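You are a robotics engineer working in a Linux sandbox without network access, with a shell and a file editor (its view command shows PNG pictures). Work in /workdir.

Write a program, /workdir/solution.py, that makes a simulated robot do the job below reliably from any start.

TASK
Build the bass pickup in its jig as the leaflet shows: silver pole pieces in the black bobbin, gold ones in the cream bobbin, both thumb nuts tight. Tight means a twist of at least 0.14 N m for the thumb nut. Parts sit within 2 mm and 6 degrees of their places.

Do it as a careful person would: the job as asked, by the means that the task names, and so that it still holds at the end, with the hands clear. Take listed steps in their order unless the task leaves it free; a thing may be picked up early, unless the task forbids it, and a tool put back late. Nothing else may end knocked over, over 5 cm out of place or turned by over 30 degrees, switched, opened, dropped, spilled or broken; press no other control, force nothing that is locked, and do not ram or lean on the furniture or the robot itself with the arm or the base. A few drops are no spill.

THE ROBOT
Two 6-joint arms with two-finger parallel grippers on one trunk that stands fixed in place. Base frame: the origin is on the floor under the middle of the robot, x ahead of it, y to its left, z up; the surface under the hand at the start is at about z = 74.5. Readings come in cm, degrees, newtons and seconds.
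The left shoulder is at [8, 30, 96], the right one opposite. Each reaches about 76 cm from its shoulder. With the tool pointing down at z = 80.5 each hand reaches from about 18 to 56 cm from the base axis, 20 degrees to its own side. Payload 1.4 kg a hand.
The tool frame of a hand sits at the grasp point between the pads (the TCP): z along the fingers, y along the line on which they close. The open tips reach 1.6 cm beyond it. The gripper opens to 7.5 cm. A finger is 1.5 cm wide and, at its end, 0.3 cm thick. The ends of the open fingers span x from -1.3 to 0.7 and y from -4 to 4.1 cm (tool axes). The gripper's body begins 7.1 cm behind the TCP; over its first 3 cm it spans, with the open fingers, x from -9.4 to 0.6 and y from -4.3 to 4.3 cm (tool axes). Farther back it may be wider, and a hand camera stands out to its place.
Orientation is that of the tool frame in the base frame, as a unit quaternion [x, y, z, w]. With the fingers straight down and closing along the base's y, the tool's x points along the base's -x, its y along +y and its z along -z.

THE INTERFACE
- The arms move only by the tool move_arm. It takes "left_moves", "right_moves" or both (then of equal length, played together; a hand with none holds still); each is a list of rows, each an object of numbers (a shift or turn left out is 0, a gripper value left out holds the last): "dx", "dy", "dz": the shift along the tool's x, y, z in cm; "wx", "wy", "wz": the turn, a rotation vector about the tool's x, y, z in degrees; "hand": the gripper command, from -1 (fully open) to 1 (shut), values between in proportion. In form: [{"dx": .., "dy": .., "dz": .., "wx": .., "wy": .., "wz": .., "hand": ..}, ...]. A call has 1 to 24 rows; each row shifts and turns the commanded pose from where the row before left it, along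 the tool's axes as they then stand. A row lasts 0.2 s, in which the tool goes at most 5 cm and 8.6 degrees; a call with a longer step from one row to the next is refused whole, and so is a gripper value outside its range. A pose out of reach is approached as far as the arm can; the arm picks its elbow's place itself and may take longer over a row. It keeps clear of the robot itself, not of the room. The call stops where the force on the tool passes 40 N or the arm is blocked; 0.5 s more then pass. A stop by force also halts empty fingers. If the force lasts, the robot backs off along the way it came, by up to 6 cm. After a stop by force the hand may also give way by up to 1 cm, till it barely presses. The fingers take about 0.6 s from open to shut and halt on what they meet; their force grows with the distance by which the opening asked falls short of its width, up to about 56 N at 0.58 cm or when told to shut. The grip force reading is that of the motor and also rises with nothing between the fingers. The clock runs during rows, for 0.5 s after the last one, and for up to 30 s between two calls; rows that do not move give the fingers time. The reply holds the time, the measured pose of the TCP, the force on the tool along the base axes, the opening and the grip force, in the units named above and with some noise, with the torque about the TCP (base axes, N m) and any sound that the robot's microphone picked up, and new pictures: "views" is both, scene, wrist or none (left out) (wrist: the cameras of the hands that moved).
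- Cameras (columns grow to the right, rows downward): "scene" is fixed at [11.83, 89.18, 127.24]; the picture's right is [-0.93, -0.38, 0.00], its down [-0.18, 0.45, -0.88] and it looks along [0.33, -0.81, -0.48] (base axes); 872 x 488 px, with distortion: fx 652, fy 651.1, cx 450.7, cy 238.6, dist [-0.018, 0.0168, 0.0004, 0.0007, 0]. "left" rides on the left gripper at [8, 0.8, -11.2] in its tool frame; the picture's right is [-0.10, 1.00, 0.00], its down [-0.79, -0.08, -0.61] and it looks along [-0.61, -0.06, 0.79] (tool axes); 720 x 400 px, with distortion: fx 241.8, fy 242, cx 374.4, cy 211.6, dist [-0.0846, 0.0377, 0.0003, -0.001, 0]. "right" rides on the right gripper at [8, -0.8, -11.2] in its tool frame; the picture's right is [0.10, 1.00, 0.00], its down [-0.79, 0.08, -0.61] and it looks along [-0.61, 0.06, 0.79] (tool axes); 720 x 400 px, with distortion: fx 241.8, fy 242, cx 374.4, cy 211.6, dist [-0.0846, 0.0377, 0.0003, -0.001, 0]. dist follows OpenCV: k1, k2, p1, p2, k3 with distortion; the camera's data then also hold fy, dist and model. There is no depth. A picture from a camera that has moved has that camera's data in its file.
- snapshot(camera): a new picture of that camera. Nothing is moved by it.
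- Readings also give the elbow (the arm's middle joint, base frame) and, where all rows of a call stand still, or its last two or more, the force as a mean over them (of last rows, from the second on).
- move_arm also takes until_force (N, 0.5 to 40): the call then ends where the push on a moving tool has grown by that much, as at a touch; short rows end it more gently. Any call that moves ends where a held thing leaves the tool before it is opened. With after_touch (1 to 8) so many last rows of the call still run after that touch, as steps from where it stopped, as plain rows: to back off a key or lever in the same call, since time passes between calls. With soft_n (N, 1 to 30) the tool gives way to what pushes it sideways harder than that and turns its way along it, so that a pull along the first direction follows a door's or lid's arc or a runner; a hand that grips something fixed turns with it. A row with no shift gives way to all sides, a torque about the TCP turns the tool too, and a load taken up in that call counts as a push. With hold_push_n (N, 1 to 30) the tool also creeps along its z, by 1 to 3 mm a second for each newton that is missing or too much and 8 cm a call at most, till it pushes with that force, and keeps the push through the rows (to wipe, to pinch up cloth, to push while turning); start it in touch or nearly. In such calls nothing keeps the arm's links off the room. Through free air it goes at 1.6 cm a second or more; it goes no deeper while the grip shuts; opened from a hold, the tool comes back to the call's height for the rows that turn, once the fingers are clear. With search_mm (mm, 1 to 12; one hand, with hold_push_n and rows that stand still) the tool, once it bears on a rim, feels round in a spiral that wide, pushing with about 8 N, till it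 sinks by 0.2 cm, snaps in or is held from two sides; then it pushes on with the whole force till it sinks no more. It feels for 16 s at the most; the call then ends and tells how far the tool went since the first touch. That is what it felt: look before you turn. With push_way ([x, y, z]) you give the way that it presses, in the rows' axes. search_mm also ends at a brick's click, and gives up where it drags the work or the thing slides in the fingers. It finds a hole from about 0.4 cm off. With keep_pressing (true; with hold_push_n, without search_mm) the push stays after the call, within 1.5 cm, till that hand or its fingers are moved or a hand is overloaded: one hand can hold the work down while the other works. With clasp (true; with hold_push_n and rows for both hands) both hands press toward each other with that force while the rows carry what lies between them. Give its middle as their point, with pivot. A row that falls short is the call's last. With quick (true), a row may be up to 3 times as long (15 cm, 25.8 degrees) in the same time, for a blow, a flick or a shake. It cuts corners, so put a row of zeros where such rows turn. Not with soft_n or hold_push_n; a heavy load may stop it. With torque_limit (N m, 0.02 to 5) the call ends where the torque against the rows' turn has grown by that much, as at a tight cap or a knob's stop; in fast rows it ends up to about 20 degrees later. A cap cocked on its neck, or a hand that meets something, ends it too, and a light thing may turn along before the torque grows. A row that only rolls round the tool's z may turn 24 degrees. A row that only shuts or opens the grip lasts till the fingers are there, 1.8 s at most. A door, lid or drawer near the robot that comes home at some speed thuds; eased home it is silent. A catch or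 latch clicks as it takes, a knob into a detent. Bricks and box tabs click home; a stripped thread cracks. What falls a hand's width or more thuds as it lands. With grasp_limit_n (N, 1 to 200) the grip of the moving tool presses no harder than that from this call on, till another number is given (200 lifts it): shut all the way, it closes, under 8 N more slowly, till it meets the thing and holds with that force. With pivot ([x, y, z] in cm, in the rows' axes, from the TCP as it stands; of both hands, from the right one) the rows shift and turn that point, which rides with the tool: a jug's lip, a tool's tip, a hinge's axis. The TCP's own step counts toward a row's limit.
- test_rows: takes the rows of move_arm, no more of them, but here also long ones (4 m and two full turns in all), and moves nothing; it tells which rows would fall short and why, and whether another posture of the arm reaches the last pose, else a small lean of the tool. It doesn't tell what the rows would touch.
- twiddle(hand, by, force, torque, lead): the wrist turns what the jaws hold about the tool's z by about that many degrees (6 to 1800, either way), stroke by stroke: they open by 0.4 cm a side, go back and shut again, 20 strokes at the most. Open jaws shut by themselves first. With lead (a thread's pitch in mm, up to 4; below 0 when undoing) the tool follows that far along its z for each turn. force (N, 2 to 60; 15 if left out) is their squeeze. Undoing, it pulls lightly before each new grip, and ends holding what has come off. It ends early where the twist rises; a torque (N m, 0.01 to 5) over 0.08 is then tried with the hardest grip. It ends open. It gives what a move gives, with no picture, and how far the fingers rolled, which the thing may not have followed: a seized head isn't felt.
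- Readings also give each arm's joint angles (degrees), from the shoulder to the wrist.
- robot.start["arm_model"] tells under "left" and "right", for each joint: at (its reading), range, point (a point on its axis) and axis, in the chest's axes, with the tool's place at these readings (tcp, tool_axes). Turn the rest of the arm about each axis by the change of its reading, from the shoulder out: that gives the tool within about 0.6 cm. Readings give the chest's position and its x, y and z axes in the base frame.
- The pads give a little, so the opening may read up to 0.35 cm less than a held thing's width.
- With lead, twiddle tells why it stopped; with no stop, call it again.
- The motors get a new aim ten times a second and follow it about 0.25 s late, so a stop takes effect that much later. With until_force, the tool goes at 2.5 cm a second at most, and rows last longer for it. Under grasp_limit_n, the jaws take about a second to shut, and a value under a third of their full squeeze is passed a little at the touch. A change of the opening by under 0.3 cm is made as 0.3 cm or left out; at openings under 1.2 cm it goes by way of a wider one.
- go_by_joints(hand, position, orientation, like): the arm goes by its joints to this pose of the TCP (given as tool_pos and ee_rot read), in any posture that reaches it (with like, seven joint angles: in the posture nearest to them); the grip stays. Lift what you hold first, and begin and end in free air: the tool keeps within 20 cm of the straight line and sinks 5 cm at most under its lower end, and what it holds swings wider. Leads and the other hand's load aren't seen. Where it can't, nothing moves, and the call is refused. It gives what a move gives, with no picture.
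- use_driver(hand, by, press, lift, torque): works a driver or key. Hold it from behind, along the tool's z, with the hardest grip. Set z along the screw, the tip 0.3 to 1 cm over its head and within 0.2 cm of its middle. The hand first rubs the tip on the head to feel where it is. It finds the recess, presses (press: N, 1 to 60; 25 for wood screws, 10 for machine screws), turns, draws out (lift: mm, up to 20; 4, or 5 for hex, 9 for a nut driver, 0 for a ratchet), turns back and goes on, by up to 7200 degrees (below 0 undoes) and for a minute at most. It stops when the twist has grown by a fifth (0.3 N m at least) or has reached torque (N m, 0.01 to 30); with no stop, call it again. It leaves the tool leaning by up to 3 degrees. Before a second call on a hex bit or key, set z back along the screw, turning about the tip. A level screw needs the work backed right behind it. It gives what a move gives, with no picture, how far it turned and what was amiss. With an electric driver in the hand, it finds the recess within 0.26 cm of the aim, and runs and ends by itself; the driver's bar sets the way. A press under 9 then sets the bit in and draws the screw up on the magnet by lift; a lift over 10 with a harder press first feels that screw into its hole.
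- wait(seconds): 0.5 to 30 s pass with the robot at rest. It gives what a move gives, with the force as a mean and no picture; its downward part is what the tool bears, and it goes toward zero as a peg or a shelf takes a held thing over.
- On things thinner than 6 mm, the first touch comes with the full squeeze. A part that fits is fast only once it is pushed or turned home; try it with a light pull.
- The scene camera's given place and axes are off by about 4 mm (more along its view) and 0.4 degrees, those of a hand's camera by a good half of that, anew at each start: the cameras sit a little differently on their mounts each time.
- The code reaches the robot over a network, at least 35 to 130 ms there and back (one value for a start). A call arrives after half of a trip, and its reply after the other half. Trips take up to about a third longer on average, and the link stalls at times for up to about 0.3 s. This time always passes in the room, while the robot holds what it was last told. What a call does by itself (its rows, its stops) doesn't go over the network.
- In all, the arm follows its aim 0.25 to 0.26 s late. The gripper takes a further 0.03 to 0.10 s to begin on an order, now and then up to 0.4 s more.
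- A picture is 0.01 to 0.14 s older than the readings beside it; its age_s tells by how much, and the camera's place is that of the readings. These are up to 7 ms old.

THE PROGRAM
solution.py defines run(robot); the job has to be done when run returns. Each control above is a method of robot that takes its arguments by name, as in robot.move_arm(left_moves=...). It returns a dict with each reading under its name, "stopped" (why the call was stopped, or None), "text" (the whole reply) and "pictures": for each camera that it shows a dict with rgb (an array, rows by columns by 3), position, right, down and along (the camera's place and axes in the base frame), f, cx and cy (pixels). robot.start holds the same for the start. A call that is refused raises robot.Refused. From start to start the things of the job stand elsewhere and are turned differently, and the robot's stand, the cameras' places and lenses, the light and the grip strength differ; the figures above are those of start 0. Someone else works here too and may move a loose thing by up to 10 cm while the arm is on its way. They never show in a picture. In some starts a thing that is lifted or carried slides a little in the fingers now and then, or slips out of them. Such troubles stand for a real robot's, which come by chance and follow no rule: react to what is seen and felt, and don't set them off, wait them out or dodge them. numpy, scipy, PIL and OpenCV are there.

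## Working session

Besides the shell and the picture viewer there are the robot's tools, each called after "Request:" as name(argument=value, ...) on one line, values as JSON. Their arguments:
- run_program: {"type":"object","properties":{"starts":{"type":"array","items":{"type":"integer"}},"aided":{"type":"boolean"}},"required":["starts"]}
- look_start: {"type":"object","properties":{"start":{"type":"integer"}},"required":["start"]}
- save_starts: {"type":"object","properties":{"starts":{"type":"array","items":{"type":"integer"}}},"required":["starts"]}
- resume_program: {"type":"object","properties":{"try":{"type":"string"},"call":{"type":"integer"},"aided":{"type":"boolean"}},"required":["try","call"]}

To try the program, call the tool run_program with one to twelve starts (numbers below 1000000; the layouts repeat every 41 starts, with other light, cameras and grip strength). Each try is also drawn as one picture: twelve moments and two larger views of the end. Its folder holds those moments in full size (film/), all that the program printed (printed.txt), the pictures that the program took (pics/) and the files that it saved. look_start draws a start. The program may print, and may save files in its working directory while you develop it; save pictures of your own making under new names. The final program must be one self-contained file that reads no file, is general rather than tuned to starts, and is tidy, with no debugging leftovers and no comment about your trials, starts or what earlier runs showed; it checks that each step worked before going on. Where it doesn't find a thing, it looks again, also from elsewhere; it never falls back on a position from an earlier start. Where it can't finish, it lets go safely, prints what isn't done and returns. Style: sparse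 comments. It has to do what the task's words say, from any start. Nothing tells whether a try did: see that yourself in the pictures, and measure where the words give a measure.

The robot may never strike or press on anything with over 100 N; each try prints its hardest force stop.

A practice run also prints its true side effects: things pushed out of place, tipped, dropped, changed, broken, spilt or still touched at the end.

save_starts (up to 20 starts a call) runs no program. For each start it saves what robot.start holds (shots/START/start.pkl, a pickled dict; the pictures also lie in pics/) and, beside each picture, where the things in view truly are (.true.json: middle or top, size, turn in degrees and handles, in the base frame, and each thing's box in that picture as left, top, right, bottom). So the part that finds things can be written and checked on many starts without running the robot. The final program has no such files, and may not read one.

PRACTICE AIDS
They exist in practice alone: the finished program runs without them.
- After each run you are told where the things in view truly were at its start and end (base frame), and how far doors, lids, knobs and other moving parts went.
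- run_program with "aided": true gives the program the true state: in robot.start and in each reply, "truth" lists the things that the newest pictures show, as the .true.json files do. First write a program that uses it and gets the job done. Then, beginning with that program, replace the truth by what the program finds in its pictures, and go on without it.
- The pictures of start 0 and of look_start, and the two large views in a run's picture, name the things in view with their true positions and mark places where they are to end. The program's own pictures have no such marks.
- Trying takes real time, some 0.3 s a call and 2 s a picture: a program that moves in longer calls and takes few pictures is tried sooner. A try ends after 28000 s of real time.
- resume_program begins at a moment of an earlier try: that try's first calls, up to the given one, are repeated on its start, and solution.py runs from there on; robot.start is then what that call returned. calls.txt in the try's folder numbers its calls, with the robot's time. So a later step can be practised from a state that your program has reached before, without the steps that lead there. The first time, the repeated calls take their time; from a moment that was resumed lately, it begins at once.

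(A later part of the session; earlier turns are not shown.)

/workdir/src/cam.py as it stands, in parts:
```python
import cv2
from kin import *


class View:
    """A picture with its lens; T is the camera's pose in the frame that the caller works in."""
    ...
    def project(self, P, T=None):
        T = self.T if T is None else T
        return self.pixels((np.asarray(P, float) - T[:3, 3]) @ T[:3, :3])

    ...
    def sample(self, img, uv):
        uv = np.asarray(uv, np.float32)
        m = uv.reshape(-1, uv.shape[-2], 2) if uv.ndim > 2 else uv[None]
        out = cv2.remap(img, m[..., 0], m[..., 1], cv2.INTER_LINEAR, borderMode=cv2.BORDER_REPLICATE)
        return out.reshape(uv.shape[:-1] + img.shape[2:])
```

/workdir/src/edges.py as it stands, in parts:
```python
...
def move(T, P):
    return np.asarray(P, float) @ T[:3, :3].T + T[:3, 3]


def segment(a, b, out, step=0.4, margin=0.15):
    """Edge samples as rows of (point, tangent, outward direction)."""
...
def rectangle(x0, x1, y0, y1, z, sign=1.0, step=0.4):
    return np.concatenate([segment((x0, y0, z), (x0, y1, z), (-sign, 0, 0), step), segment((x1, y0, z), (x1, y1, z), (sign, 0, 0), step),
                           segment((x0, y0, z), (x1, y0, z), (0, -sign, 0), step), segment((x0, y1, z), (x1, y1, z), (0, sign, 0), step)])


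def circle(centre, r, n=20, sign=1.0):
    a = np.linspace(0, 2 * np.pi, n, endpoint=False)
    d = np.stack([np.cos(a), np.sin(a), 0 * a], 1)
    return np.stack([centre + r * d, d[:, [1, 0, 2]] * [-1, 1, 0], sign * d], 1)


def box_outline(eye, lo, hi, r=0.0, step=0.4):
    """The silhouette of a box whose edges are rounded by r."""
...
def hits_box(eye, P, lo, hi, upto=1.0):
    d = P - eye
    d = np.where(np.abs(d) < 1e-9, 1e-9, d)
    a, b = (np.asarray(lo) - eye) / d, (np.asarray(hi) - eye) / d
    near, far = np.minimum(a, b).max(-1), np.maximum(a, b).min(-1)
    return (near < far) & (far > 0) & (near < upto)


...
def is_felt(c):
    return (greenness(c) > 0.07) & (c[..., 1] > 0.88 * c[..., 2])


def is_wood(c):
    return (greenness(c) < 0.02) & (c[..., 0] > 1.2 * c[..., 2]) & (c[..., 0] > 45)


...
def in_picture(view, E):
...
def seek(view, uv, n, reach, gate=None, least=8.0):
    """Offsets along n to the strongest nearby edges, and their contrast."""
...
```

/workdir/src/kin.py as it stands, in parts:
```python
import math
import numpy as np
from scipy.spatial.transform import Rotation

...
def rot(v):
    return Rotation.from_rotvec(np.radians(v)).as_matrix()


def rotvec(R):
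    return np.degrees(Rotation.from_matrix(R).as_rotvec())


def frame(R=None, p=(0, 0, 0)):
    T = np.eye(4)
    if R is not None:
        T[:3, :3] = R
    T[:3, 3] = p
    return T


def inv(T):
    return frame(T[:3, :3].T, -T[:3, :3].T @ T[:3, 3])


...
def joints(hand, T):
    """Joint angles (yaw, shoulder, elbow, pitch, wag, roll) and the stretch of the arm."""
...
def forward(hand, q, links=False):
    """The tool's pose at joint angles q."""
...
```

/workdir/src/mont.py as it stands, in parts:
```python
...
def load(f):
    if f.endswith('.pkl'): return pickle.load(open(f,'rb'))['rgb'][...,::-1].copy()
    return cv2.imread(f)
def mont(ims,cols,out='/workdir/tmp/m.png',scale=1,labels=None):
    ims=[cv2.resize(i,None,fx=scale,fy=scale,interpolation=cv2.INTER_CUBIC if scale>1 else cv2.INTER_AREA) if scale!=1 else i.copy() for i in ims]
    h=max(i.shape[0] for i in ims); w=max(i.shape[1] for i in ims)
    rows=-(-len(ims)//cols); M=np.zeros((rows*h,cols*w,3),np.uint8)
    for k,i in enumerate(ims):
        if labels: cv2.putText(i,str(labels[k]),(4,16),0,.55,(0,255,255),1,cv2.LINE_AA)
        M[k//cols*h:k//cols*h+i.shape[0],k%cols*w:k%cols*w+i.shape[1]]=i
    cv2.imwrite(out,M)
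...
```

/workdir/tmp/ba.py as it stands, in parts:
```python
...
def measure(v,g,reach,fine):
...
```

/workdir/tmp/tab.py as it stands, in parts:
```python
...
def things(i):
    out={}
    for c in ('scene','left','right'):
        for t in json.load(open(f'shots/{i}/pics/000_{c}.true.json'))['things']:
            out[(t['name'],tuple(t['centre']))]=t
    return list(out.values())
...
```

```bash
cd /workdir; mkdir -p old; cp -r src old/src0; python - <<'E'
import re
s=open('src/kin.py').read()
s=s.replace("import numpy as np\n","\nimport cv2\nimport numpy as np\n")
s=s.replace("    return Rotation.from_rotvec(np.radians(v)).as_matrix()","    return cv2.Rodrigues(np.radians(np.asarray(v, float)))[0]")
open('src/kin.py','w').write(s)
E
cat > src/board.py <<'E'
from edges import *

# The work frame lies on the felt in the middle of the board, with x toward the leaflet.
FELT_HEIGHT, TABLE, PLATE = 75.4, -0.9, 2.3
BOARD = ((-13.5, -31.0, TABLE), (13.5, 31.0, 0.0))
RACKS = [((-7.5, 11.5, 0.0), (-4.5, 28.5, 0.8)), ((-7.5, -28.5, 0.0), (-4.5, -11.5, 0.8))]
JIG, JIG_RIM = ((-4.41, -8.52, 0.0), (4.41, 8.52, 2.05)), ((-4.02, -8.03, 1.6), (4.02, 8.03, PLATE))
FLAT_EDGES = np.concatenate([rectangle(-13.09, 13.09, -30.58, 30.58, 0.0, -1, 0.6), rectangle(-13.02, -11.19, -7.5, 7.5, 0.0)])
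RACK_HOLES = np.concatenate([circle((-6.0, s * (14 + 4.2 * k), 0.8), 0.516, 10) for s in (1, -1) for k in range(4)])


def board_edges(view, reach):
    """Points of the board's model, and the places and normals of their edges in the picture."""
    eye = view.T[:3, 3]
    E = np.concatenate([FLAT_EDGES, box_outline(eye, *RACKS[0]), box_outline(eye, *RACKS[1]), box_outline(eye, *JIG, 0.28, 0.25),
                        box_outline(eye, *JIG_RIM, 0.0, 0.25)])
    beyond = E[:, 0] + 0.15 * E[:, 2]
    E = E[~np.any([hits_box(eye, beyond, lo, hi, 5) for lo, hi in RACKS + [JIG, JIG_RIM]], 0)]
    found = []
    for edges, gate in [(E, felt_border)] + [(RACK_HOLES, hole_border)] * (reach < 5):
        uv, n, ok = in_picture(view, edges)
        if ok.any():
            off, contrast = seek(view, uv[ok], n[ok], reach, gate)
            found.append(np.c_[edges[ok, 0], uv[ok] + off[:, None] * n[ok], n[ok]][contrast > 0])
    found = np.concatenate(found) if found else np.zeros((0, 7))
    return found[:, :3], found[:, 3:5], found[:, 5:]


def shifted(T, x):
    return frame(rot(x[:3]) @ T[:3, :3], T[:3, 3] + x[3:6])


def fit_camera(view, spread, reach, measure=board_edges):
    """Moves the view onto the measured edges. Gives the change (turn, shift, zoom), its covariance and the edges that agree."""
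    start, zoom, prior = view.T, view.f, np.linalg.inv(spread)
    x, H, agree = np.zeros(7), prior, 0

    def place(x):
        view.T, view.f = shifted(start, x), zoom * (1 + x[6] / 100)

    reaches = [r for r in (45, 32, 22, 15, 10, 7, 4.5) if r < 1.4 * reach] + [3, 2]
    for r in reaches:
        P, q, n = measure(view, r)
        if len(P) < 8:
            continue

        def misses(x):
            place(x)
            return ((view.project(P) - q) * n).sum(1)

        for scale in (0.5, 0.3, 0.2, 0.2):
            e = misses(x)
            J = np.stack([misses(x + d) - e for d in 0.01 * np.eye(7)], 1) / 0.01
            w = 1 / (1 + (e / (scale * r)) ** 2) / max(1.0, r / 2)
            H = J.T @ (J * w[:, None]) + prior
            x = x - np.linalg.solve(H, J.T @ (w * e) + prior @ x)
        agree = int((np.abs(misses(x)) < 0.6).sum())
    return x, np.linalg.inv(H), agree


def find_board(view):
    """The work frame in the base frame, from the green felt in a picture; None if it is not there."""
    gx, gy = np.meshgrid(np.arange(-5.0, 115.0, 0.5), np.arange(-95.0, 95.0, 0.5))
    uv = view.project(np.stack([gx, gy, 0 * gx + FELT_HEIGHT], -1), view.given)
    c = view.sample(view.img, uv)
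    seen = (uv > 0).all(-1) & (uv < [view.w, view.h]).all(-1)
    votes = ((is_felt(c) * 1.0 - is_wood(c)) * seen).astype(np.float32)
    kx, ky = np.meshgrid(np.arange(-37.0, 37.1, 0.5), np.arange(-37.0, 37.1, 0.5))
    best = (0.0,)
    for yaw in range(-90, 90, 3):
        a = math.radians(yaw)
        d = np.maximum(np.abs(kx * math.cos(a) + ky * math.sin(a)) - 13.1, np.abs(ky * math.cos(a) - kx * math.sin(a)) - 30.6)
        score = cv2.filter2D(votes, -1, ((d < 0) * 1.0 - (d > 0) * (d < 3)).astype(np.float32), borderType=cv2.BORDER_CONSTANT)
        k = np.argmax(score)
        best = max(best, (score.flat[k], yaw, gx.flat[k], gy.flat[k]))
    if best[0] < 1000:
        return None
    fits, zoom = [], view.f
    for yaw in (best[1], best[1] + 180):
        view.T, view.f = inv(frame(rot([0, 0, yaw]), (*best[2:], FELT_HEIGHT))) @ view.given, zoom
        agree = fit_camera(view, np.diag([1, 1, 3, 3, 3, 1, 0.3]) ** 2, 30)[2]
        fits.append((agree, view.T, view.f))
    agree, view.T, view.f = max(fits, key=lambda fit: fit[0])
    B = view.given @ inv(view.T)
    return frame(rot([0, 0, rotvec(B[:3, :3])[2]]), (*B[:2, 3], FELT_HEIGHT)) if agree > 120 else None
E
cat >> src/edges.py <<'E'


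def hole_border(inner, outer):
    return is_wood(outer) & (inner[..., 0] < 0.7 * outer[..., 0])
E
cat > tmp/t_board.py <<'E'
import sys,time; sys.path[:0]=['/workdir/src','/workdir/tmp']
from board import *; import tab,pickle
np.set_printoptions(precision=2,suppress=True,linewidth=200)
for i in range(44):
    s=pickle.load(open(f'shots/{i}/start.pkl','rb')); v=View(s['pictures']['scene']); f0=v.f[0]; t=time.time(); B=find_board(v); t=time.time()-t
    b=[t for t in tab.things(i) if t['name']=='pickup baseplate']
    if B is None: print(i,None); continue
    n=len(board_edges(v,2)[0])
    print(i,(B[:2,3]-b[0]['centre'][:2],round(rotvec(B[:3,:3])[2]-90-b[0]['yaw'],2)) if b else B[:2,3],n,'%.2f %.1fs'%((v.f[0]/f0-1)*100,t),end=' | ' if i%2==0 else '\n')
E
python tmp/t_board.py | sed 's/array//g; s/np.float64//g'
```

```text
0 (([-0.75,  1.18]), (-0.22)) 654 -0.18 0.5s | 1 (([-0.17, -0.31]), (-0.07)) 532 -0.12 0.5s
2 (([0.76, 0.49]), (0.33)) 726 -0.21 0.6s | 3 (([1.18, 1.35]), (0.03)) 555 -0.16 0.5s
4 (([0.6 , 1.09]), (0.05)) 686 -0.06 0.5s | 5 (([0.48, 1.02]), (0.43)) 705 -0.19 0.5s
6 (([1.35, 0.74]), (0.87)) 688 -0.15 0.5s | 7 (([-0.18,  0.62]), (-0.04)) 609 -0.17 0.5s
8 (([-0.09,  0.53]), (0.15)) 716 -0.16 0.5s | 9 (([-0.33, -0.44]), (0.09)) 681 -0.18 0.5s
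10 (([1.21, 0.54]), (0.44)) 707 -0.15 0.5s | 11 (([ 0.08, -0.09]), (-0.01)) 664 -0.12 0.5s
12 (([-0.13,  0.24]), (-0.07)) 670 -0.22 0.5s | 13 (([ 0.13, -0.37]), (0.07)) 703 -0.16 0.5s
14 (([-0.05, -1.05]), (-0.14)) 667 -0.20 0.5s | 15 (([-0.78,  0.72]), (0.04)) 630 -0.09 0.5s
16 (([-0.74,  0.27]), (-0.31)) 630 -0.14 0.5s | 17 (([-0.31, -0.24]), (-0.06)) 657 -0.13 0.5s
18 (([-0.63,  0.22]), (-0.03)) 655 -0.14 0.5s | 19 (([-0.19,  0.53]), (0.15)) 584 -0.19 0.5s
20 (([-0.18,  0.07]), (-0.14)) 692 -0.19 0.5s | 21 (([-0.43,  0.93]), (-0.04)) 640 -0.16 0.5s
22 (([ 0.12, -1.04]), (-0.31)) 713 -0.17 0.5s | 23 (([0.12, 0.4 ]), (0.19)) 693 -0.08 0.5s
24 (([-0.66,  0.35]), (0.18)) 754 -0.14 0.5s | 25 None
26 (([-0.28, -0.31]), (0.12)) 667 -0.27 0.5s | 27 (([-0.67, -0.8 ]), (0.11)) 680 -0.19 0.5s
28 (([-0.14,  0.19]), (-0.05)) 613 -0.17 0.5s | 29 (([-0.19, -0.57]), (-0.09)) 641 -0.17 0.5s
30 [49.11 15.14] 643 -0.10 0.5s | 31 (([-0.51, -0.17]), (-0.33)) 657 -0.17 0.5s
32 (([-0.18,  0.53]), (-0.35)) 722 -0.10 0.5s | 33 (([-0.61, -0.39]), (-0.16)) 724 -0.21 0.5s
34 (([0.1 , 1.16]), (-0.04)) 685 -0.13 0.5s | 35 (([-0.35,  0.43]), (-0.15)) 660 -0.15 0.5s
36 (([-0.23,  0.56]), (0.04)) 648 -0.20 0.5s | 37 (([0.24, 0.08]), (0.25)) 730 -0.00 0.5s
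38 (([-0.4 , -0.29]), (-0.32)) 675 -0.14 0.5s | 39 None
40 (([-0.43,  0.03]), (-0.32)) 585 -0.14 0.5s | 41 (([-0.65,  1.17]), (-0.15)) 684 -0.17 0.5s
42 (([0.33, 0.5 ]), (0.0)) 653 -0.09 0.5s | 43 (([-0.74, -1.02]), (0.02)) 718 -0.26 0.5s
```

```bash
cd /workdir; cat > tmp/t2.py <<'E'
import sys,time; sys.path[:0]=['/workdir/src','/workdir/tmp']
from board import *; import tab,pickle; from mont import *
ims=[]
for i in (25,39):
    s=pickle.load(open(f'shots/{i}/start.pkl','rb')); v=View(s['pictures']['scene']); ims.append(v.rgb[...,::-1]); ims.append(np.dstack([0*v.img[...,0],is_felt(v.img)*255,is_wood(v.img)*255]).astype(np.uint8))
mont(ims,2,scale=.7)
E
python tmp/t2.py
```

```text
(no output)
```

View /workdir/tmp/m.png

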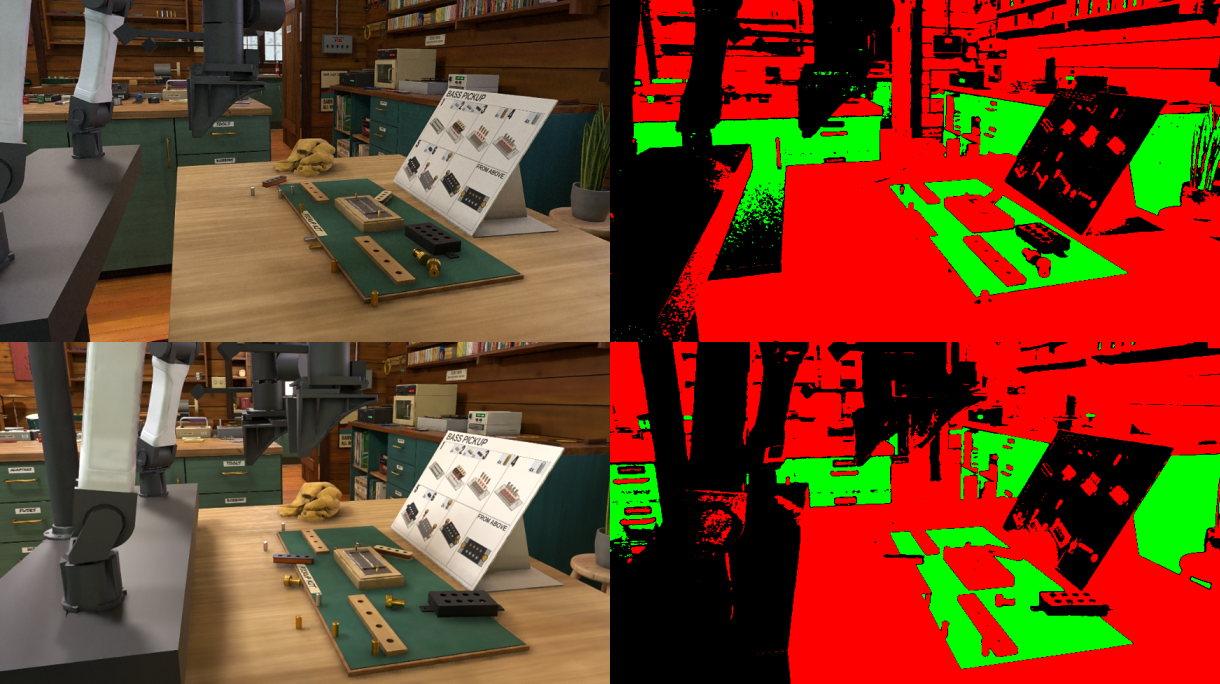

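```bash
cd /workdir; python - <<'E'
s=open('src/board.py').read()
a=s.index("    votes = ("); b=s.index("    fits, zoom")
s=s[:a]+'''    felt, wood = np.float32(is_felt(c) & seen), np.float32(is_wood(c) & seen)
    kx, ky = np.meshgrid(np.arange(-37.0, 37.1, 0.5), np.arange(-37.0, 37.1, 0.5))
    best = (0.0,)

    def share(mask, region):
        return cv2.filter2D(mask, -1, np.float32(region / region.sum()), borderType=cv2.BORDER_CONSTANT)

    for yaw in range(-90, 90, 3):
        a = math.radians(yaw)
        d = np.maximum(np.abs(kx * math.cos(a) + ky * math.sin(a)) - 13.1, np.abs(ky * math.cos(a) - kx * math.sin(a)) - 30.6)
        score = share(felt, d < 0) * share(wood, (d > 0) & (d < 3)) ** 2 * (np.hypot(gx, gy) < 85)
        k = np.argmax(score)
        best = max(best, (score.flat[k], yaw, gx.flat[k], gy.flat[k]))
    if best[0] < 0.08:
        return None
'''+s[b:]
open('src/board.py','w').write(s)
E
python tmp/t_board.py | sed 's/array//g; s/np.float64//g' | grep -E "None|^24|^38|^0 "
cat > src/arm.py <<'E'
from board import *

# A finger's outline as its camera sees it (tool axes, y from the pad outward).
FINGER = np.array([(0.825, 1.664, -4.2), (0.74, 0.629, -1.481), (0.717, 0.16, 1.219), (0.602, -0.055, 1.29), (-0.379, -0.072, 1.24),
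                   (-1.572, -0.094, -0.206), (-3.648, 0.045, -2.523)])
JOINT_AXES = (2, 1, 1, 1, 0, 2)
LAG = np.array([0.25, 1.05, 0.4, 0.3, 0.5, 0.38])
FULL_OPENING = 7.5


def finger_edges(width):
    out = []
    for s in (1, -1):
        Y = (FINGER + [0, width / 2, 0]) * [1, s, 1]
        ways = [(0, s, 0)] * 2 + [(0.6, 0, 0.8)] + [(0, -s, 0)] * 3
        out += [segment(a, b, way, 0.25) for a, b, way in zip(Y, Y[1:], ways)]
    return np.concatenate(out)


def finger_border(inner, outer):
    top = inner.max(-1)
    return (np.ptp(inner, axis=-1) < 0.3 * top + 8) & (top < 110) & (outer.sum(-1) > 1.25 * inner.sum(-1))


def gravity_torques(hand, q):
    T, chain = forward(hand, q, True)
    p = [link[:3, 3] for link in chain]
    masses = [((p[1] + p[2]) / 2, 1.3, 1), ((p[2] + p[3]) / 2, 1.0, 2), (p[4], 0.7, 3), (move(T, [-4.4, 0, -11]), 0.9, 5)]
    return np.array([sum(np.cross(c - p[j], [0, 0, -0.0981 * m]) @ chain[j][:3, JOINT_AXES[j]] for c, m, last in masses if j <= last)
                     for j in range(6)])


def twist(T, origin):
    """The turn and shift, in outer axes, that take origin to T."""
    return np.r_[rotvec(T[:3, :3] @ origin[:3, :3].T), T[:3, 3] - origin[:3, 3]]


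class Arm:
    """One arm. A Kalman filter learns from the pictures where the hand truly is for given readings.

    Its state: base (6), joint zeros (6), joint sag (6), joint play (6), camera mount (6), passing joint errors (6), zoom.
    """

    def __init__(self, robot, hand, board):
        self.robot, self.hand, self.board = robot, hand, board
        self.q, self.slack = None, np.zeros(6)
        self.passing = np.array([0.12, 0.12, 0.15, 0.2, 0.25, 0.25])
        self.x = np.r_[np.zeros(12), 0, 0.1, 0.1, 0.7, 0.7, 0, np.zeros(19)]
        self.P = np.diag(np.r_[0.2, 0.2, 0.5, 0.8, 0.8, 0.4, [2.5] * 6, 0, 0.1, 0.15, 0.5, 0.8, 0, 0.1, 0.03, 0.03, 0.05, 0.15, 0.15,
                               [0.4] * 3, [0.4] * 3, self.passing, 0.7] ** 2)
        self.take(robot.start)
        self.command = self.read.copy()
        self.given_mount = inv(self.read) @ View(robot.start["pictures"][hand]).given
        self.mount, self.mount_spread = self.given_mount.copy(), np.diag([0.15, 0.15, 0.15, 0.45, 0.25, 0.5, 0.001]) ** 2

    def take(self, reply):
        self.reply, self.width = reply, reply[self.hand + "_grip_width"]
        self.note(frame(Rotation.from_quat(reply[self.hand + "_ee_rot"]).as_matrix(), reply[self.hand + "_tool_pos"]))

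    def note(self, read):
        self.read, q = read, joints(self.hand, read)[0]
        if self.q is not None:
            self.slack = np.clip(self.slack + (q - self.q) / 0.25, -1, 1)
            keep = np.ones(37)
            keep[30:36] = np.exp(-np.linalg.norm(q - self.q) / 40 - np.abs(q - self.q).clip(0, 1) / 8)
            self.x, self.P = self.x * keep, self.P * np.outer(keep, keep)
            self.P[30:36, 30:36] += np.diag(self.passing ** 2 * (1 - keep[30:36] ** 2))
        self.q = q

    def camera_at(self, q, x=None, torques=None):
        x = self.x if x is None else x
        torques = gravity_torques(self.hand, q) if torques is None else torques
        T = forward(self.hand, q + x[6:12] + x[12:18] * torques + x[18:24] * self.slack + x[30:36])
        return frame(rot(x[:3]), x[3:6]) @ inv(self.board) @ T @ self.given_mount @ frame(rot(x[24:27]), x[27:30])

    def tool_at(self, q):
        return self.camera_at(q) @ inv(self.mount)

    @property
    def pose(self):
        return self.tool_at(self.q)

    def reading_for(self, T):
        """The read pose at which the tool is truly at T."""
        read = self.board @ T
        for _ in range(4):
            read = read @ inv(self.tool_at(joints(self.hand, read)[0])) @ T
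        return read

    def look(self, picture=None):
        """Takes a picture and learns the hand's place from the board in it."""
        view = View(picture or self.robot.snapshot(camera=self.hand)["pictures"][self.hand])
        self.note(view.given @ inv(self.given_mount))
        torques = gravity_torques(self.hand, self.q)
        view.T, view.f = self.camera_at(self.q), view.f * (1 + self.x[36] / 100)
        H = np.zeros((7, 37))
        H[:6] = np.stack([twist(self.camera_at(self.q, self.x + d, torques), view.T) for d in 0.01 * np.eye(37)], 1) / 0.01
        H[6, 36] = 1
        S = H @ self.P @ H.T + np.diag([0.03, 0.03, 0.03, 0.01, 0.01, 0.01, 0.01]) ** 2
        doubt = math.sqrt(np.trace(S[:3, :3])) * 4.2 + math.sqrt(np.trace(S[3:6, 3:6])) * 10
        change, spread, view.agree = fit_camera(view, S, max(2 * doubt, 10))
        view.spread, view.change = spread, change
        K = self.P @ H.T @ np.linalg.inv(S)
        self.x, self.P = self.x + K @ change, self.P - K @ (S - spread) @ K.T
        left = twist(view.T, self.camera_at(self.q))
        self.x = self.x + K @ np.r_[left, 0]
        view.width = self.width
        if self.width > FULL_OPENING - 0.1:
            self.find_fingers(view)
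        view.tool = view.T @ inv(self.mount)
        return view

    def find_fingers(self, view):
        def measure(view, reach):
            E = finger_edges(self.width)
            uv, n, ok = in_picture(view, E)
            off, contrast = seek(view, uv, n, reach, finger_border)
            ok &= contrast > 0
            return E[ok, 0], (uv + off[:, None] * n)[ok], n[ok]

        seen, zoom, view.T = view.T, view.f, self.mount
        _, spread, agree = fit_camera(view, self.mount_spread, 60 * math.sqrt(self.mount_spread[5, 5]), measure)
        if agree > 45:
            self.mount, self.mount_spread = view.T, spread + np.diag([0.01] * 6 + [0]) ** 2
        view.T, view.f = seen, zoom
E
cat > tmp/t_kal.py <<'E'
import sys,time,glob,pickle; sys.path[:0]=['/workdir/src','/workdir/tmp']
from arm import *
np.set_printoptions(precision=2,suppress=True,linewidth=200)
class R: start=pickle.load(open('shots/0/start.pkl','rb'))
B=find_board(View(R.start['pictures']['scene']))
for run in ('006','007'):
    A={h:Arm(R,h,B) for h in SIDE}
    for h in SIDE: v=A[h].look(R.start['pictures'][h]); print(h,v.agree,v.change)
    for f in sorted(glob.glob(f'runs/{run}_start0/v*.pkl')):
        p=pickle.load(open(f,'rb')); a=A[p['hand']]; a.width=p['width']; a.note(p['pose']); pre=a.pose; t=time.time(); v=a.look(p); t=time.time()-t
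        print(f[-7:-4],p['hand'][0],v.agree,twist(a.pose,pre)*[1,1,1,10,10,10],'sd',np.sqrt(np.diag(v.spread))[[0,1,2,3,4,5]]*[1,1,1,10,10,10],'f %.2f'%a.x[36],a.mount[:3,3],'%.2f'%t)
    for h in SIDE: print(A[h].x)
E
python tmp/t_kal.py
```

```text
0 (([-0.75,  1.19]), (-0.22)) 655 -0.18 1.0s | 1 (([-0.17, -0.31]), (-0.07)) 532 -0.12 0.9s
24 (([-0.66,  0.35]), (0.18)) 754 -0.14 0.8s | 25 (([-0.38, -0.4 ]), (-0.26)) 684 -0.17 0.9s
38 (([-0.4 , -0.29]), (-0.32)) 675 -0.13 0.8s | 39 (([-0.6, -1.5]), (-0.11)) 636 -0.23 0.8s
left 523 [-0.93 -3.    1.24 -1.19  1.75 -0.13 -0.28]
right 463 [-2.28  2.63  1.57 -0.06  1.98  0.79  0.33]
v00 l 588 [ 0.2  -0.03  0.01 -5.08 -4.08 -1.18] sd [0.04 0.1  0.02 0.78 0.35 0.52] f -0.15 [  7.81   1.29 -11.08] 0.09
v01 l 583 [ 0.42 -0.25 -0.06 -0.11  0.55 -0.57] sd [0.04 0.1  0.02 0.67 0.3  0.51] f -0.06 [  7.81   1.29 -11.09] 0.06
v02 l 563 [ 0.11 -0.09  0.03 -0.41  0.19  0.5 ] sd [0.03 0.08 0.02 0.55 0.26 0.46] f -0.00 [  7.82   1.29 -11.09] 0.06
v03 l 448 [ 0.04 -0.18 -0.12  0.51 -0.24 -0.12] sd [0.03 0.07 0.02 0.38 0.24 0.25] f 0.07 [  7.83   1.29 -11.09] 0.05
v04 l 247 [ 0.03 -0.29 -0.1   0.53 -0.32  0.74] sd [0.04 0.09 0.07 0.41 0.34 0.37] f 0.09 [  7.84   1.29 -11.09] 0.05
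v05 l 232 [-0.01 -0.19 -0.22 -0.28 -1.69  0.93] sd [0.04 0.08 0.07 0.34 0.3  0.33] f 0.10 [  7.84   1.28 -11.09] 0.05
v06 l 394 [ 0.07 -0.35 -0.06  0.76 -0.42  0.29] sd [0.06 0.08 0.04 0.31 0.28 0.32] f 0.10 [  7.84   1.28 -11.09] 0.06
v07 l 353 [-0.07  0.05  0.33  0.12  0.57  0.21] sd [0.07 0.1  0.05 0.48 0.35 0.32] f 0.10 [  7.84   1.28 -11.09] 0.07
v08 l 271 [ 0.23  0.14 -0.1   0.11 -0.26 -0.03] sd [0.1  0.11 0.05 0.57 0.56 0.33] f 0.10 [  7.84   1.28 -11.09] 0.06
v09 l 309 [ 0.05  0.11 -0.13 -0.28  0.64 -0.3 ] sd [0.07 0.07 0.07 0.3  0.27 0.43] f 0.09 [  7.84   1.27 -11.09] 0.06
v10 l 73 [-0.   -0.28 -0.27  0.89 -0.89  1.41] sd [0.11 0.1  0.1  0.59 0.83 0.85] f 0.09 [  7.85   1.27 -11.09] 0.04
v11 l 75 [ 0.09  0.11 -0.04 -0.48  0.33 -0.09] sd [0.11 0.09 0.1  0.68 0.78 0.9 ] f 0.09 [  7.85   1.27 -11.09] 0.04
v12 l 538 [ 0.02 -0.06  0.01 -0.37 -1.02  0.28] sd [0.05 0.07 0.04 0.31 0.29 0.32] f 0.12 [  7.85   1.27 -11.09] 0.06
v13 l 449 [ 0.   -0.09 -0.02  0.58 -0.17  0.16] sd [0.05 0.07 0.05 0.26 0.26 0.3 ] f 0.10 [  7.85   1.26 -11.09] 0.06
v14 l 440 [-0.1  -0.27  0.13  0.51  0.17  0.04] sd [0.05 0.07 0.03 0.33 0.28 0.37] f 0.10 [  7.85   1.26 -11.1 ] 0.06
v15 l 287 [-0.1  -0.06 -0.01 -0.39 -0.52 -0.19] sd [0.09 0.08 0.04 0.3  0.38 0.4 ] f 0.10 [  7.85   1.26 -11.1 ] 0.06
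v16 l 646 [-0.04  0.07 -0.19 -0.23  0.08 -0.16] sd [0.04 0.06 0.03 0.33 0.31 0.35] f 0.09 [  7.85   1.26 -11.09] 0.07
v17 l 405 [ 0.15  0.12  0.09 -1.19  1.66 -0.6 ] sd [0.03 0.06 0.05 0.27 0.35 0.31] f 0.08 [  7.85   1.26 -11.1 ] 0.06
v18 l 598 [-0.05 -0.06 -0.05 -0.1  -0.32  0.14] sd [0.04 0.07 0.05 0.48 0.43 0.52] f 0.06 [  7.85   1.26 -11.1 ] 0.06
v19 r 522 [-0.41 -0.36 -0.26  5.18 -8.89  4.34] sd [0.07 0.13 0.04 1.05 0.46 0.95] f 0.34 [  7.62  -0.52 -11.22] 0.11
v20 r 378 [-0.02 -0.03 -0.21  0.76  0.25 -0.02] sd [0.05 0.11 0.03 0.44 0.21 0.22] f 0.23 [  7.6   -0.53 -11.22] 0.07
v21 r 299 [-0.05 -0.01 -0.04  0.04 -0.03 -0.01] sd [0.07 0.12 0.03 0.47 0.36 0.36] f 0.19 [  7.6   -0.53 -11.22] 0.08
v22 r 431 [-0.28  0.17 -0.34 -8.13 -5.56 -0.49] sd [0.05 0.11 0.02 0.44 0.22 0.39] f 0.36 [  7.6   -0.53 -11.23] 0.07
v23 r 306 [-0.02 -0.43 -0.05 -0.32 -3.38  0.34] sd [0.05 0.08 0.05 0.25 0.24 0.25] f 0.38 [  7.61  -0.53 -11.22] 0.06
v24 r 398 [ 0.04  0.16  0.37 -1.3   2.5  -0.39] sd [0.05 0.06 0.04 0.25 0.3  0.2 ] f 0.34 [  7.6   -0.53 -11.22] 0.06
v25 r 377 [-0.1  -0.05  0.03 -0.32 -0.39  0.4 ] sd [0.06 0.08 0.06 0.34 0.27 0.34] f 0.24 [  7.6   -0.53 -11.22] 0.06
v26 r 347 [ 0.05 -0.39 -0.08  0.34 -3.89  1.41] sd [0.06 0.08 0.06 0.26 0.37 0.39] f 0.23 [  7.6   -0.53 -11.22] 0.06
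v27 r 300 [ 0.16 -0.2  -0.02  0.59 -0.56  1.74] sd [0.05 0.07 0.06 0.21 0.31 0.29] f 0.23 [  7.59  -0.54 -11.22] 0.06
v28 r 359 [-0.13 -0.1  -0.11  0.55 -1.24 -0.42] sd [0.05 0.07 0.06 0.29 0.33 0.39] f 0.22 [  7.59  -0.53 -11.22] 0.06
[-0.02 -0.21 -0.22 -1.19  1.32  0.02  0.41 -0.57  0.05 -1.42 -0.91  0.86  0.    0.05  0.03  0.46  0.59  0.   -0.11 -0.01  0.01 -0.01 -0.05 -0.04 -0.36  0.12 -0.03  0.42 -0.24 -0.18  0.01 -0.01  0.03
  0.01 -0.09 -0.02  0.06]
[-0.26  0.03 -0.09  0.48  1.05 -0.15  1.23  0.35 -1.55  4.45 -3.06 -0.    0.   -0.    0.04  0.43  1.    0.   -0.06 -0.01  0.02 -0.02 -0.06 -0.07 -0.14  0.07 -0.06  0.22 -0.3   0.46 -0.16 -0.1   0.07
 -0.01 -0.24  0.19  0.22]
left 523 [-0.93 -3.    1.24 -1.19  1.75 -0.13 -0.28]
right 463 [-2.28  2.63  1.57 -0.06  1.98  0.79  0.33]
v00 l 553 [-0.27 -0.43 -0.16 -9.78 -7.22 -1.52] sd [0.03 0.07 0.02 0.43 0.25 0.27] f 0.08 [  7.82   1.29 -11.09] 0.09
v01 l 339 [ 0.29 -0.2  -0.24 -0.32 -1.44  0.1 ] sd [0.03 0.08 0.03 0.3  0.18 0.2 ] f 0.05 [  7.82   1.29 -11.09] 0.06
v02 l 317 [ 0.07 -0.11 -0.05  1.19  0.76 -0.24] sd [0.04 0.06 0.04 0.2  0.19 0.18] f 0.06 [  7.83   1.29 -11.09] 0.05
v03 l 431 [ 0.06 -0.24 -0.23  0.42 -1.5   0.68] sd [0.06 0.07 0.03 0.24 0.24 0.19] f 0.13 [  7.84   1.28 -11.09] 0.06
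v04 l 280 [ 0.04  0.02  0.17  0.76  1.01 -0.13] sd [0.07 0.07 0.06 0.25 0.46 0.2 ] f 0.12 [  7.84   1.28 -11.1 ] 0.06
v05 l 308 [ 0.03  0.03 -0.07 -0.18 -0.79 -0.16] sd [0.07 0.06 0.05 0.23 0.26 0.21] f 0.10 [  7.84   1.28 -11.1 ] 0.05
v06 l 349 [ 0.13  0.06  0.07  0.13  1.24 -0.01] sd [0.05 0.06 0.03 0.21 0.2  0.19] f 0.10 [  7.84   1.28 -11.1 ] 0.05
v07 l 161 [-0.07 -0.26 -0.12  0.66 -0.91  1.15] sd [0.08 0.08 0.09 0.22 0.32 0.22] f 0.12 [  7.85   1.28 -11.1 ] 0.05
v08 l 234 [ 0.02 -0.04 -0.08  0.25 -0.46  0.14] sd [0.04 0.07 0.03 0.17 0.23 0.15] f 0.15 [  7.85   1.27 -11.1 ] 0.05
v09 l 359 [-0.16 -0.04 -0.11 -0.69 -0.59  0.06] sd [0.05 0.09 0.04 0.26 0.25 0.23] f 0.13 [  7.85   1.27 -11.1 ] 0.06
v10 l 399 [-0.07 -0.07 -0.13 -0.53 -0.33  0.05] sd [0.04 0.06 0.05 0.2  0.25 0.22] f 0.09 [  7.85   1.27 -11.1 ] 0.05
v11 l 360 [-0.2   0.04  0.05 -0.07 -0.75  0.22] sd [0.05 0.06 0.04 0.16 0.29 0.28] f 0.09 [  7.85   1.27 -11.1 ] 0.06
v12 l 213 [-0.12 -0.17 -0.1   0.73 -1.36  0.97] sd [0.09 0.06 0.06 0.18 0.39 0.24] f 0.10 [  7.85   1.27 -11.1 ] 0.04
v13 l 368 [ 0.1  -0.04 -0.26 -0.45  0.88 -0.54] sd [0.03 0.06 0.05 0.19 0.27 0.23] f 0.06 [  7.85   1.27 -11.1 ] 0.05
v14 l 469 [-0.03 -0.09  0.06  0.17 -0.38  0.8 ] sd [0.04 0.06 0.03 0.25 0.22 0.2 ] f 0.08 [  7.85   1.27 -11.1 ] 0.05
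v15 l 431 [-0.08  0.08 -0.12  0.15 -0.16 -0.32] sd [0.04 0.07 0.05 0.41 0.36 0.47] f 0.08 [  7.85   1.26 -11.1 ] 0.06
v16 r 566 [ -0.32  -0.44  -0.57   6.85 -15.68   7.91] sd [0.05 0.12 0.02 0.8  0.34 0.57] f 0.14 [  7.6   -0.53 -11.22] 0.12
v17 r 333 [-0.19  0.17  0.16  3.95  3.88 -0.07] sd [0.04 0.12 0.03 0.37 0.18 0.26] f 0.18 [  7.59  -0.53 -11.21] 0.06
v18 r 297 [-0.2  -0.33  0.06  0.17  3.32  1.44] sd [0.07 0.06 0.04 0.21 0.33 0.22] f 0.30 [  7.59  -0.53 -11.22] 0.07
v19 r 101 [-0.38 -0.01 -0.1  -6.42 -1.15  1.18] sd [0.09 0.12 0.09 0.2  0.34 0.49] f 0.26 [  7.6   -0.53 -11.22] 0.05
v21 r 170 [-0.62  0.24 -0.28 -3.48 -3.83 -1.18] sd [0.08 0.15 0.06 0.45 1.06 0.25] f 0.34 [  7.6   -0.53 -11.22] 0.06
v22 r 56 [-0.2  -0.32 -0.26  2.   -2.36  1.03] sd [0.11 0.15 0.15 0.37 0.67 0.35] f 0.34 [  7.6   -0.53 -11.22] 0.04
v23 r 419 [ 0.16 -0.32  0.06  2.8  -0.02  0.81] sd [0.03 0.07 0.03 0.25 0.19 0.18] f 0.24 [  7.6   -0.53 -11.22] 0.06
v24 r 231 [ 0.05 -0.21  0.13  2.97  0.25 -0.75] sd [0.08 0.07 0.05 0.25 0.3  0.25] f 0.22 [  7.59  -0.53 -11.22] 0.06
v25 r 451 [ 0.25 -0.55  0.03  3.05 -0.72  1.93] sd [0.05 0.06 0.04 0.21 0.25 0.19] f 0.10 [  7.59  -0.53 -11.21] 0.06
v26 r 307 [-0.05 -0.26 -0.48  2.   -2.71  0.54] sd [0.06 0.07 0.06 0.24 0.37 0.22] f 0.10 [  7.59  -0.53 -11.21] 0.06
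[ 0.03 -0.27 -0.23 -1.23  1.36  0.06  0.38 -0.48 -0.26 -1.28 -1.04  0.86  0.    0.04  0.07  0.41  0.48  0.   -0.14 -0.01 -0.    0.   -0.1  -0.04 -0.31  0.21  0.03  0.44 -0.25 -0.11  0.    0.01  0.02
 -0.02 -0.06  0.    0.08]
[-0.09 -0.08 -0.12  0.48  1.21 -1.31  1.18 -0.63 -2.16  5.67 -3.26 -0.03  0.    0.03  0.08  0.95  1.27  0.   -0.2  -0.   -0.01  0.03 -0.14 -0.04 -0.12  0.16 -0.03  0.11  0.17  0.18 -0.22 -0.04 -0.01
 -0.13 -0.26  0.04  0.1 ]
```

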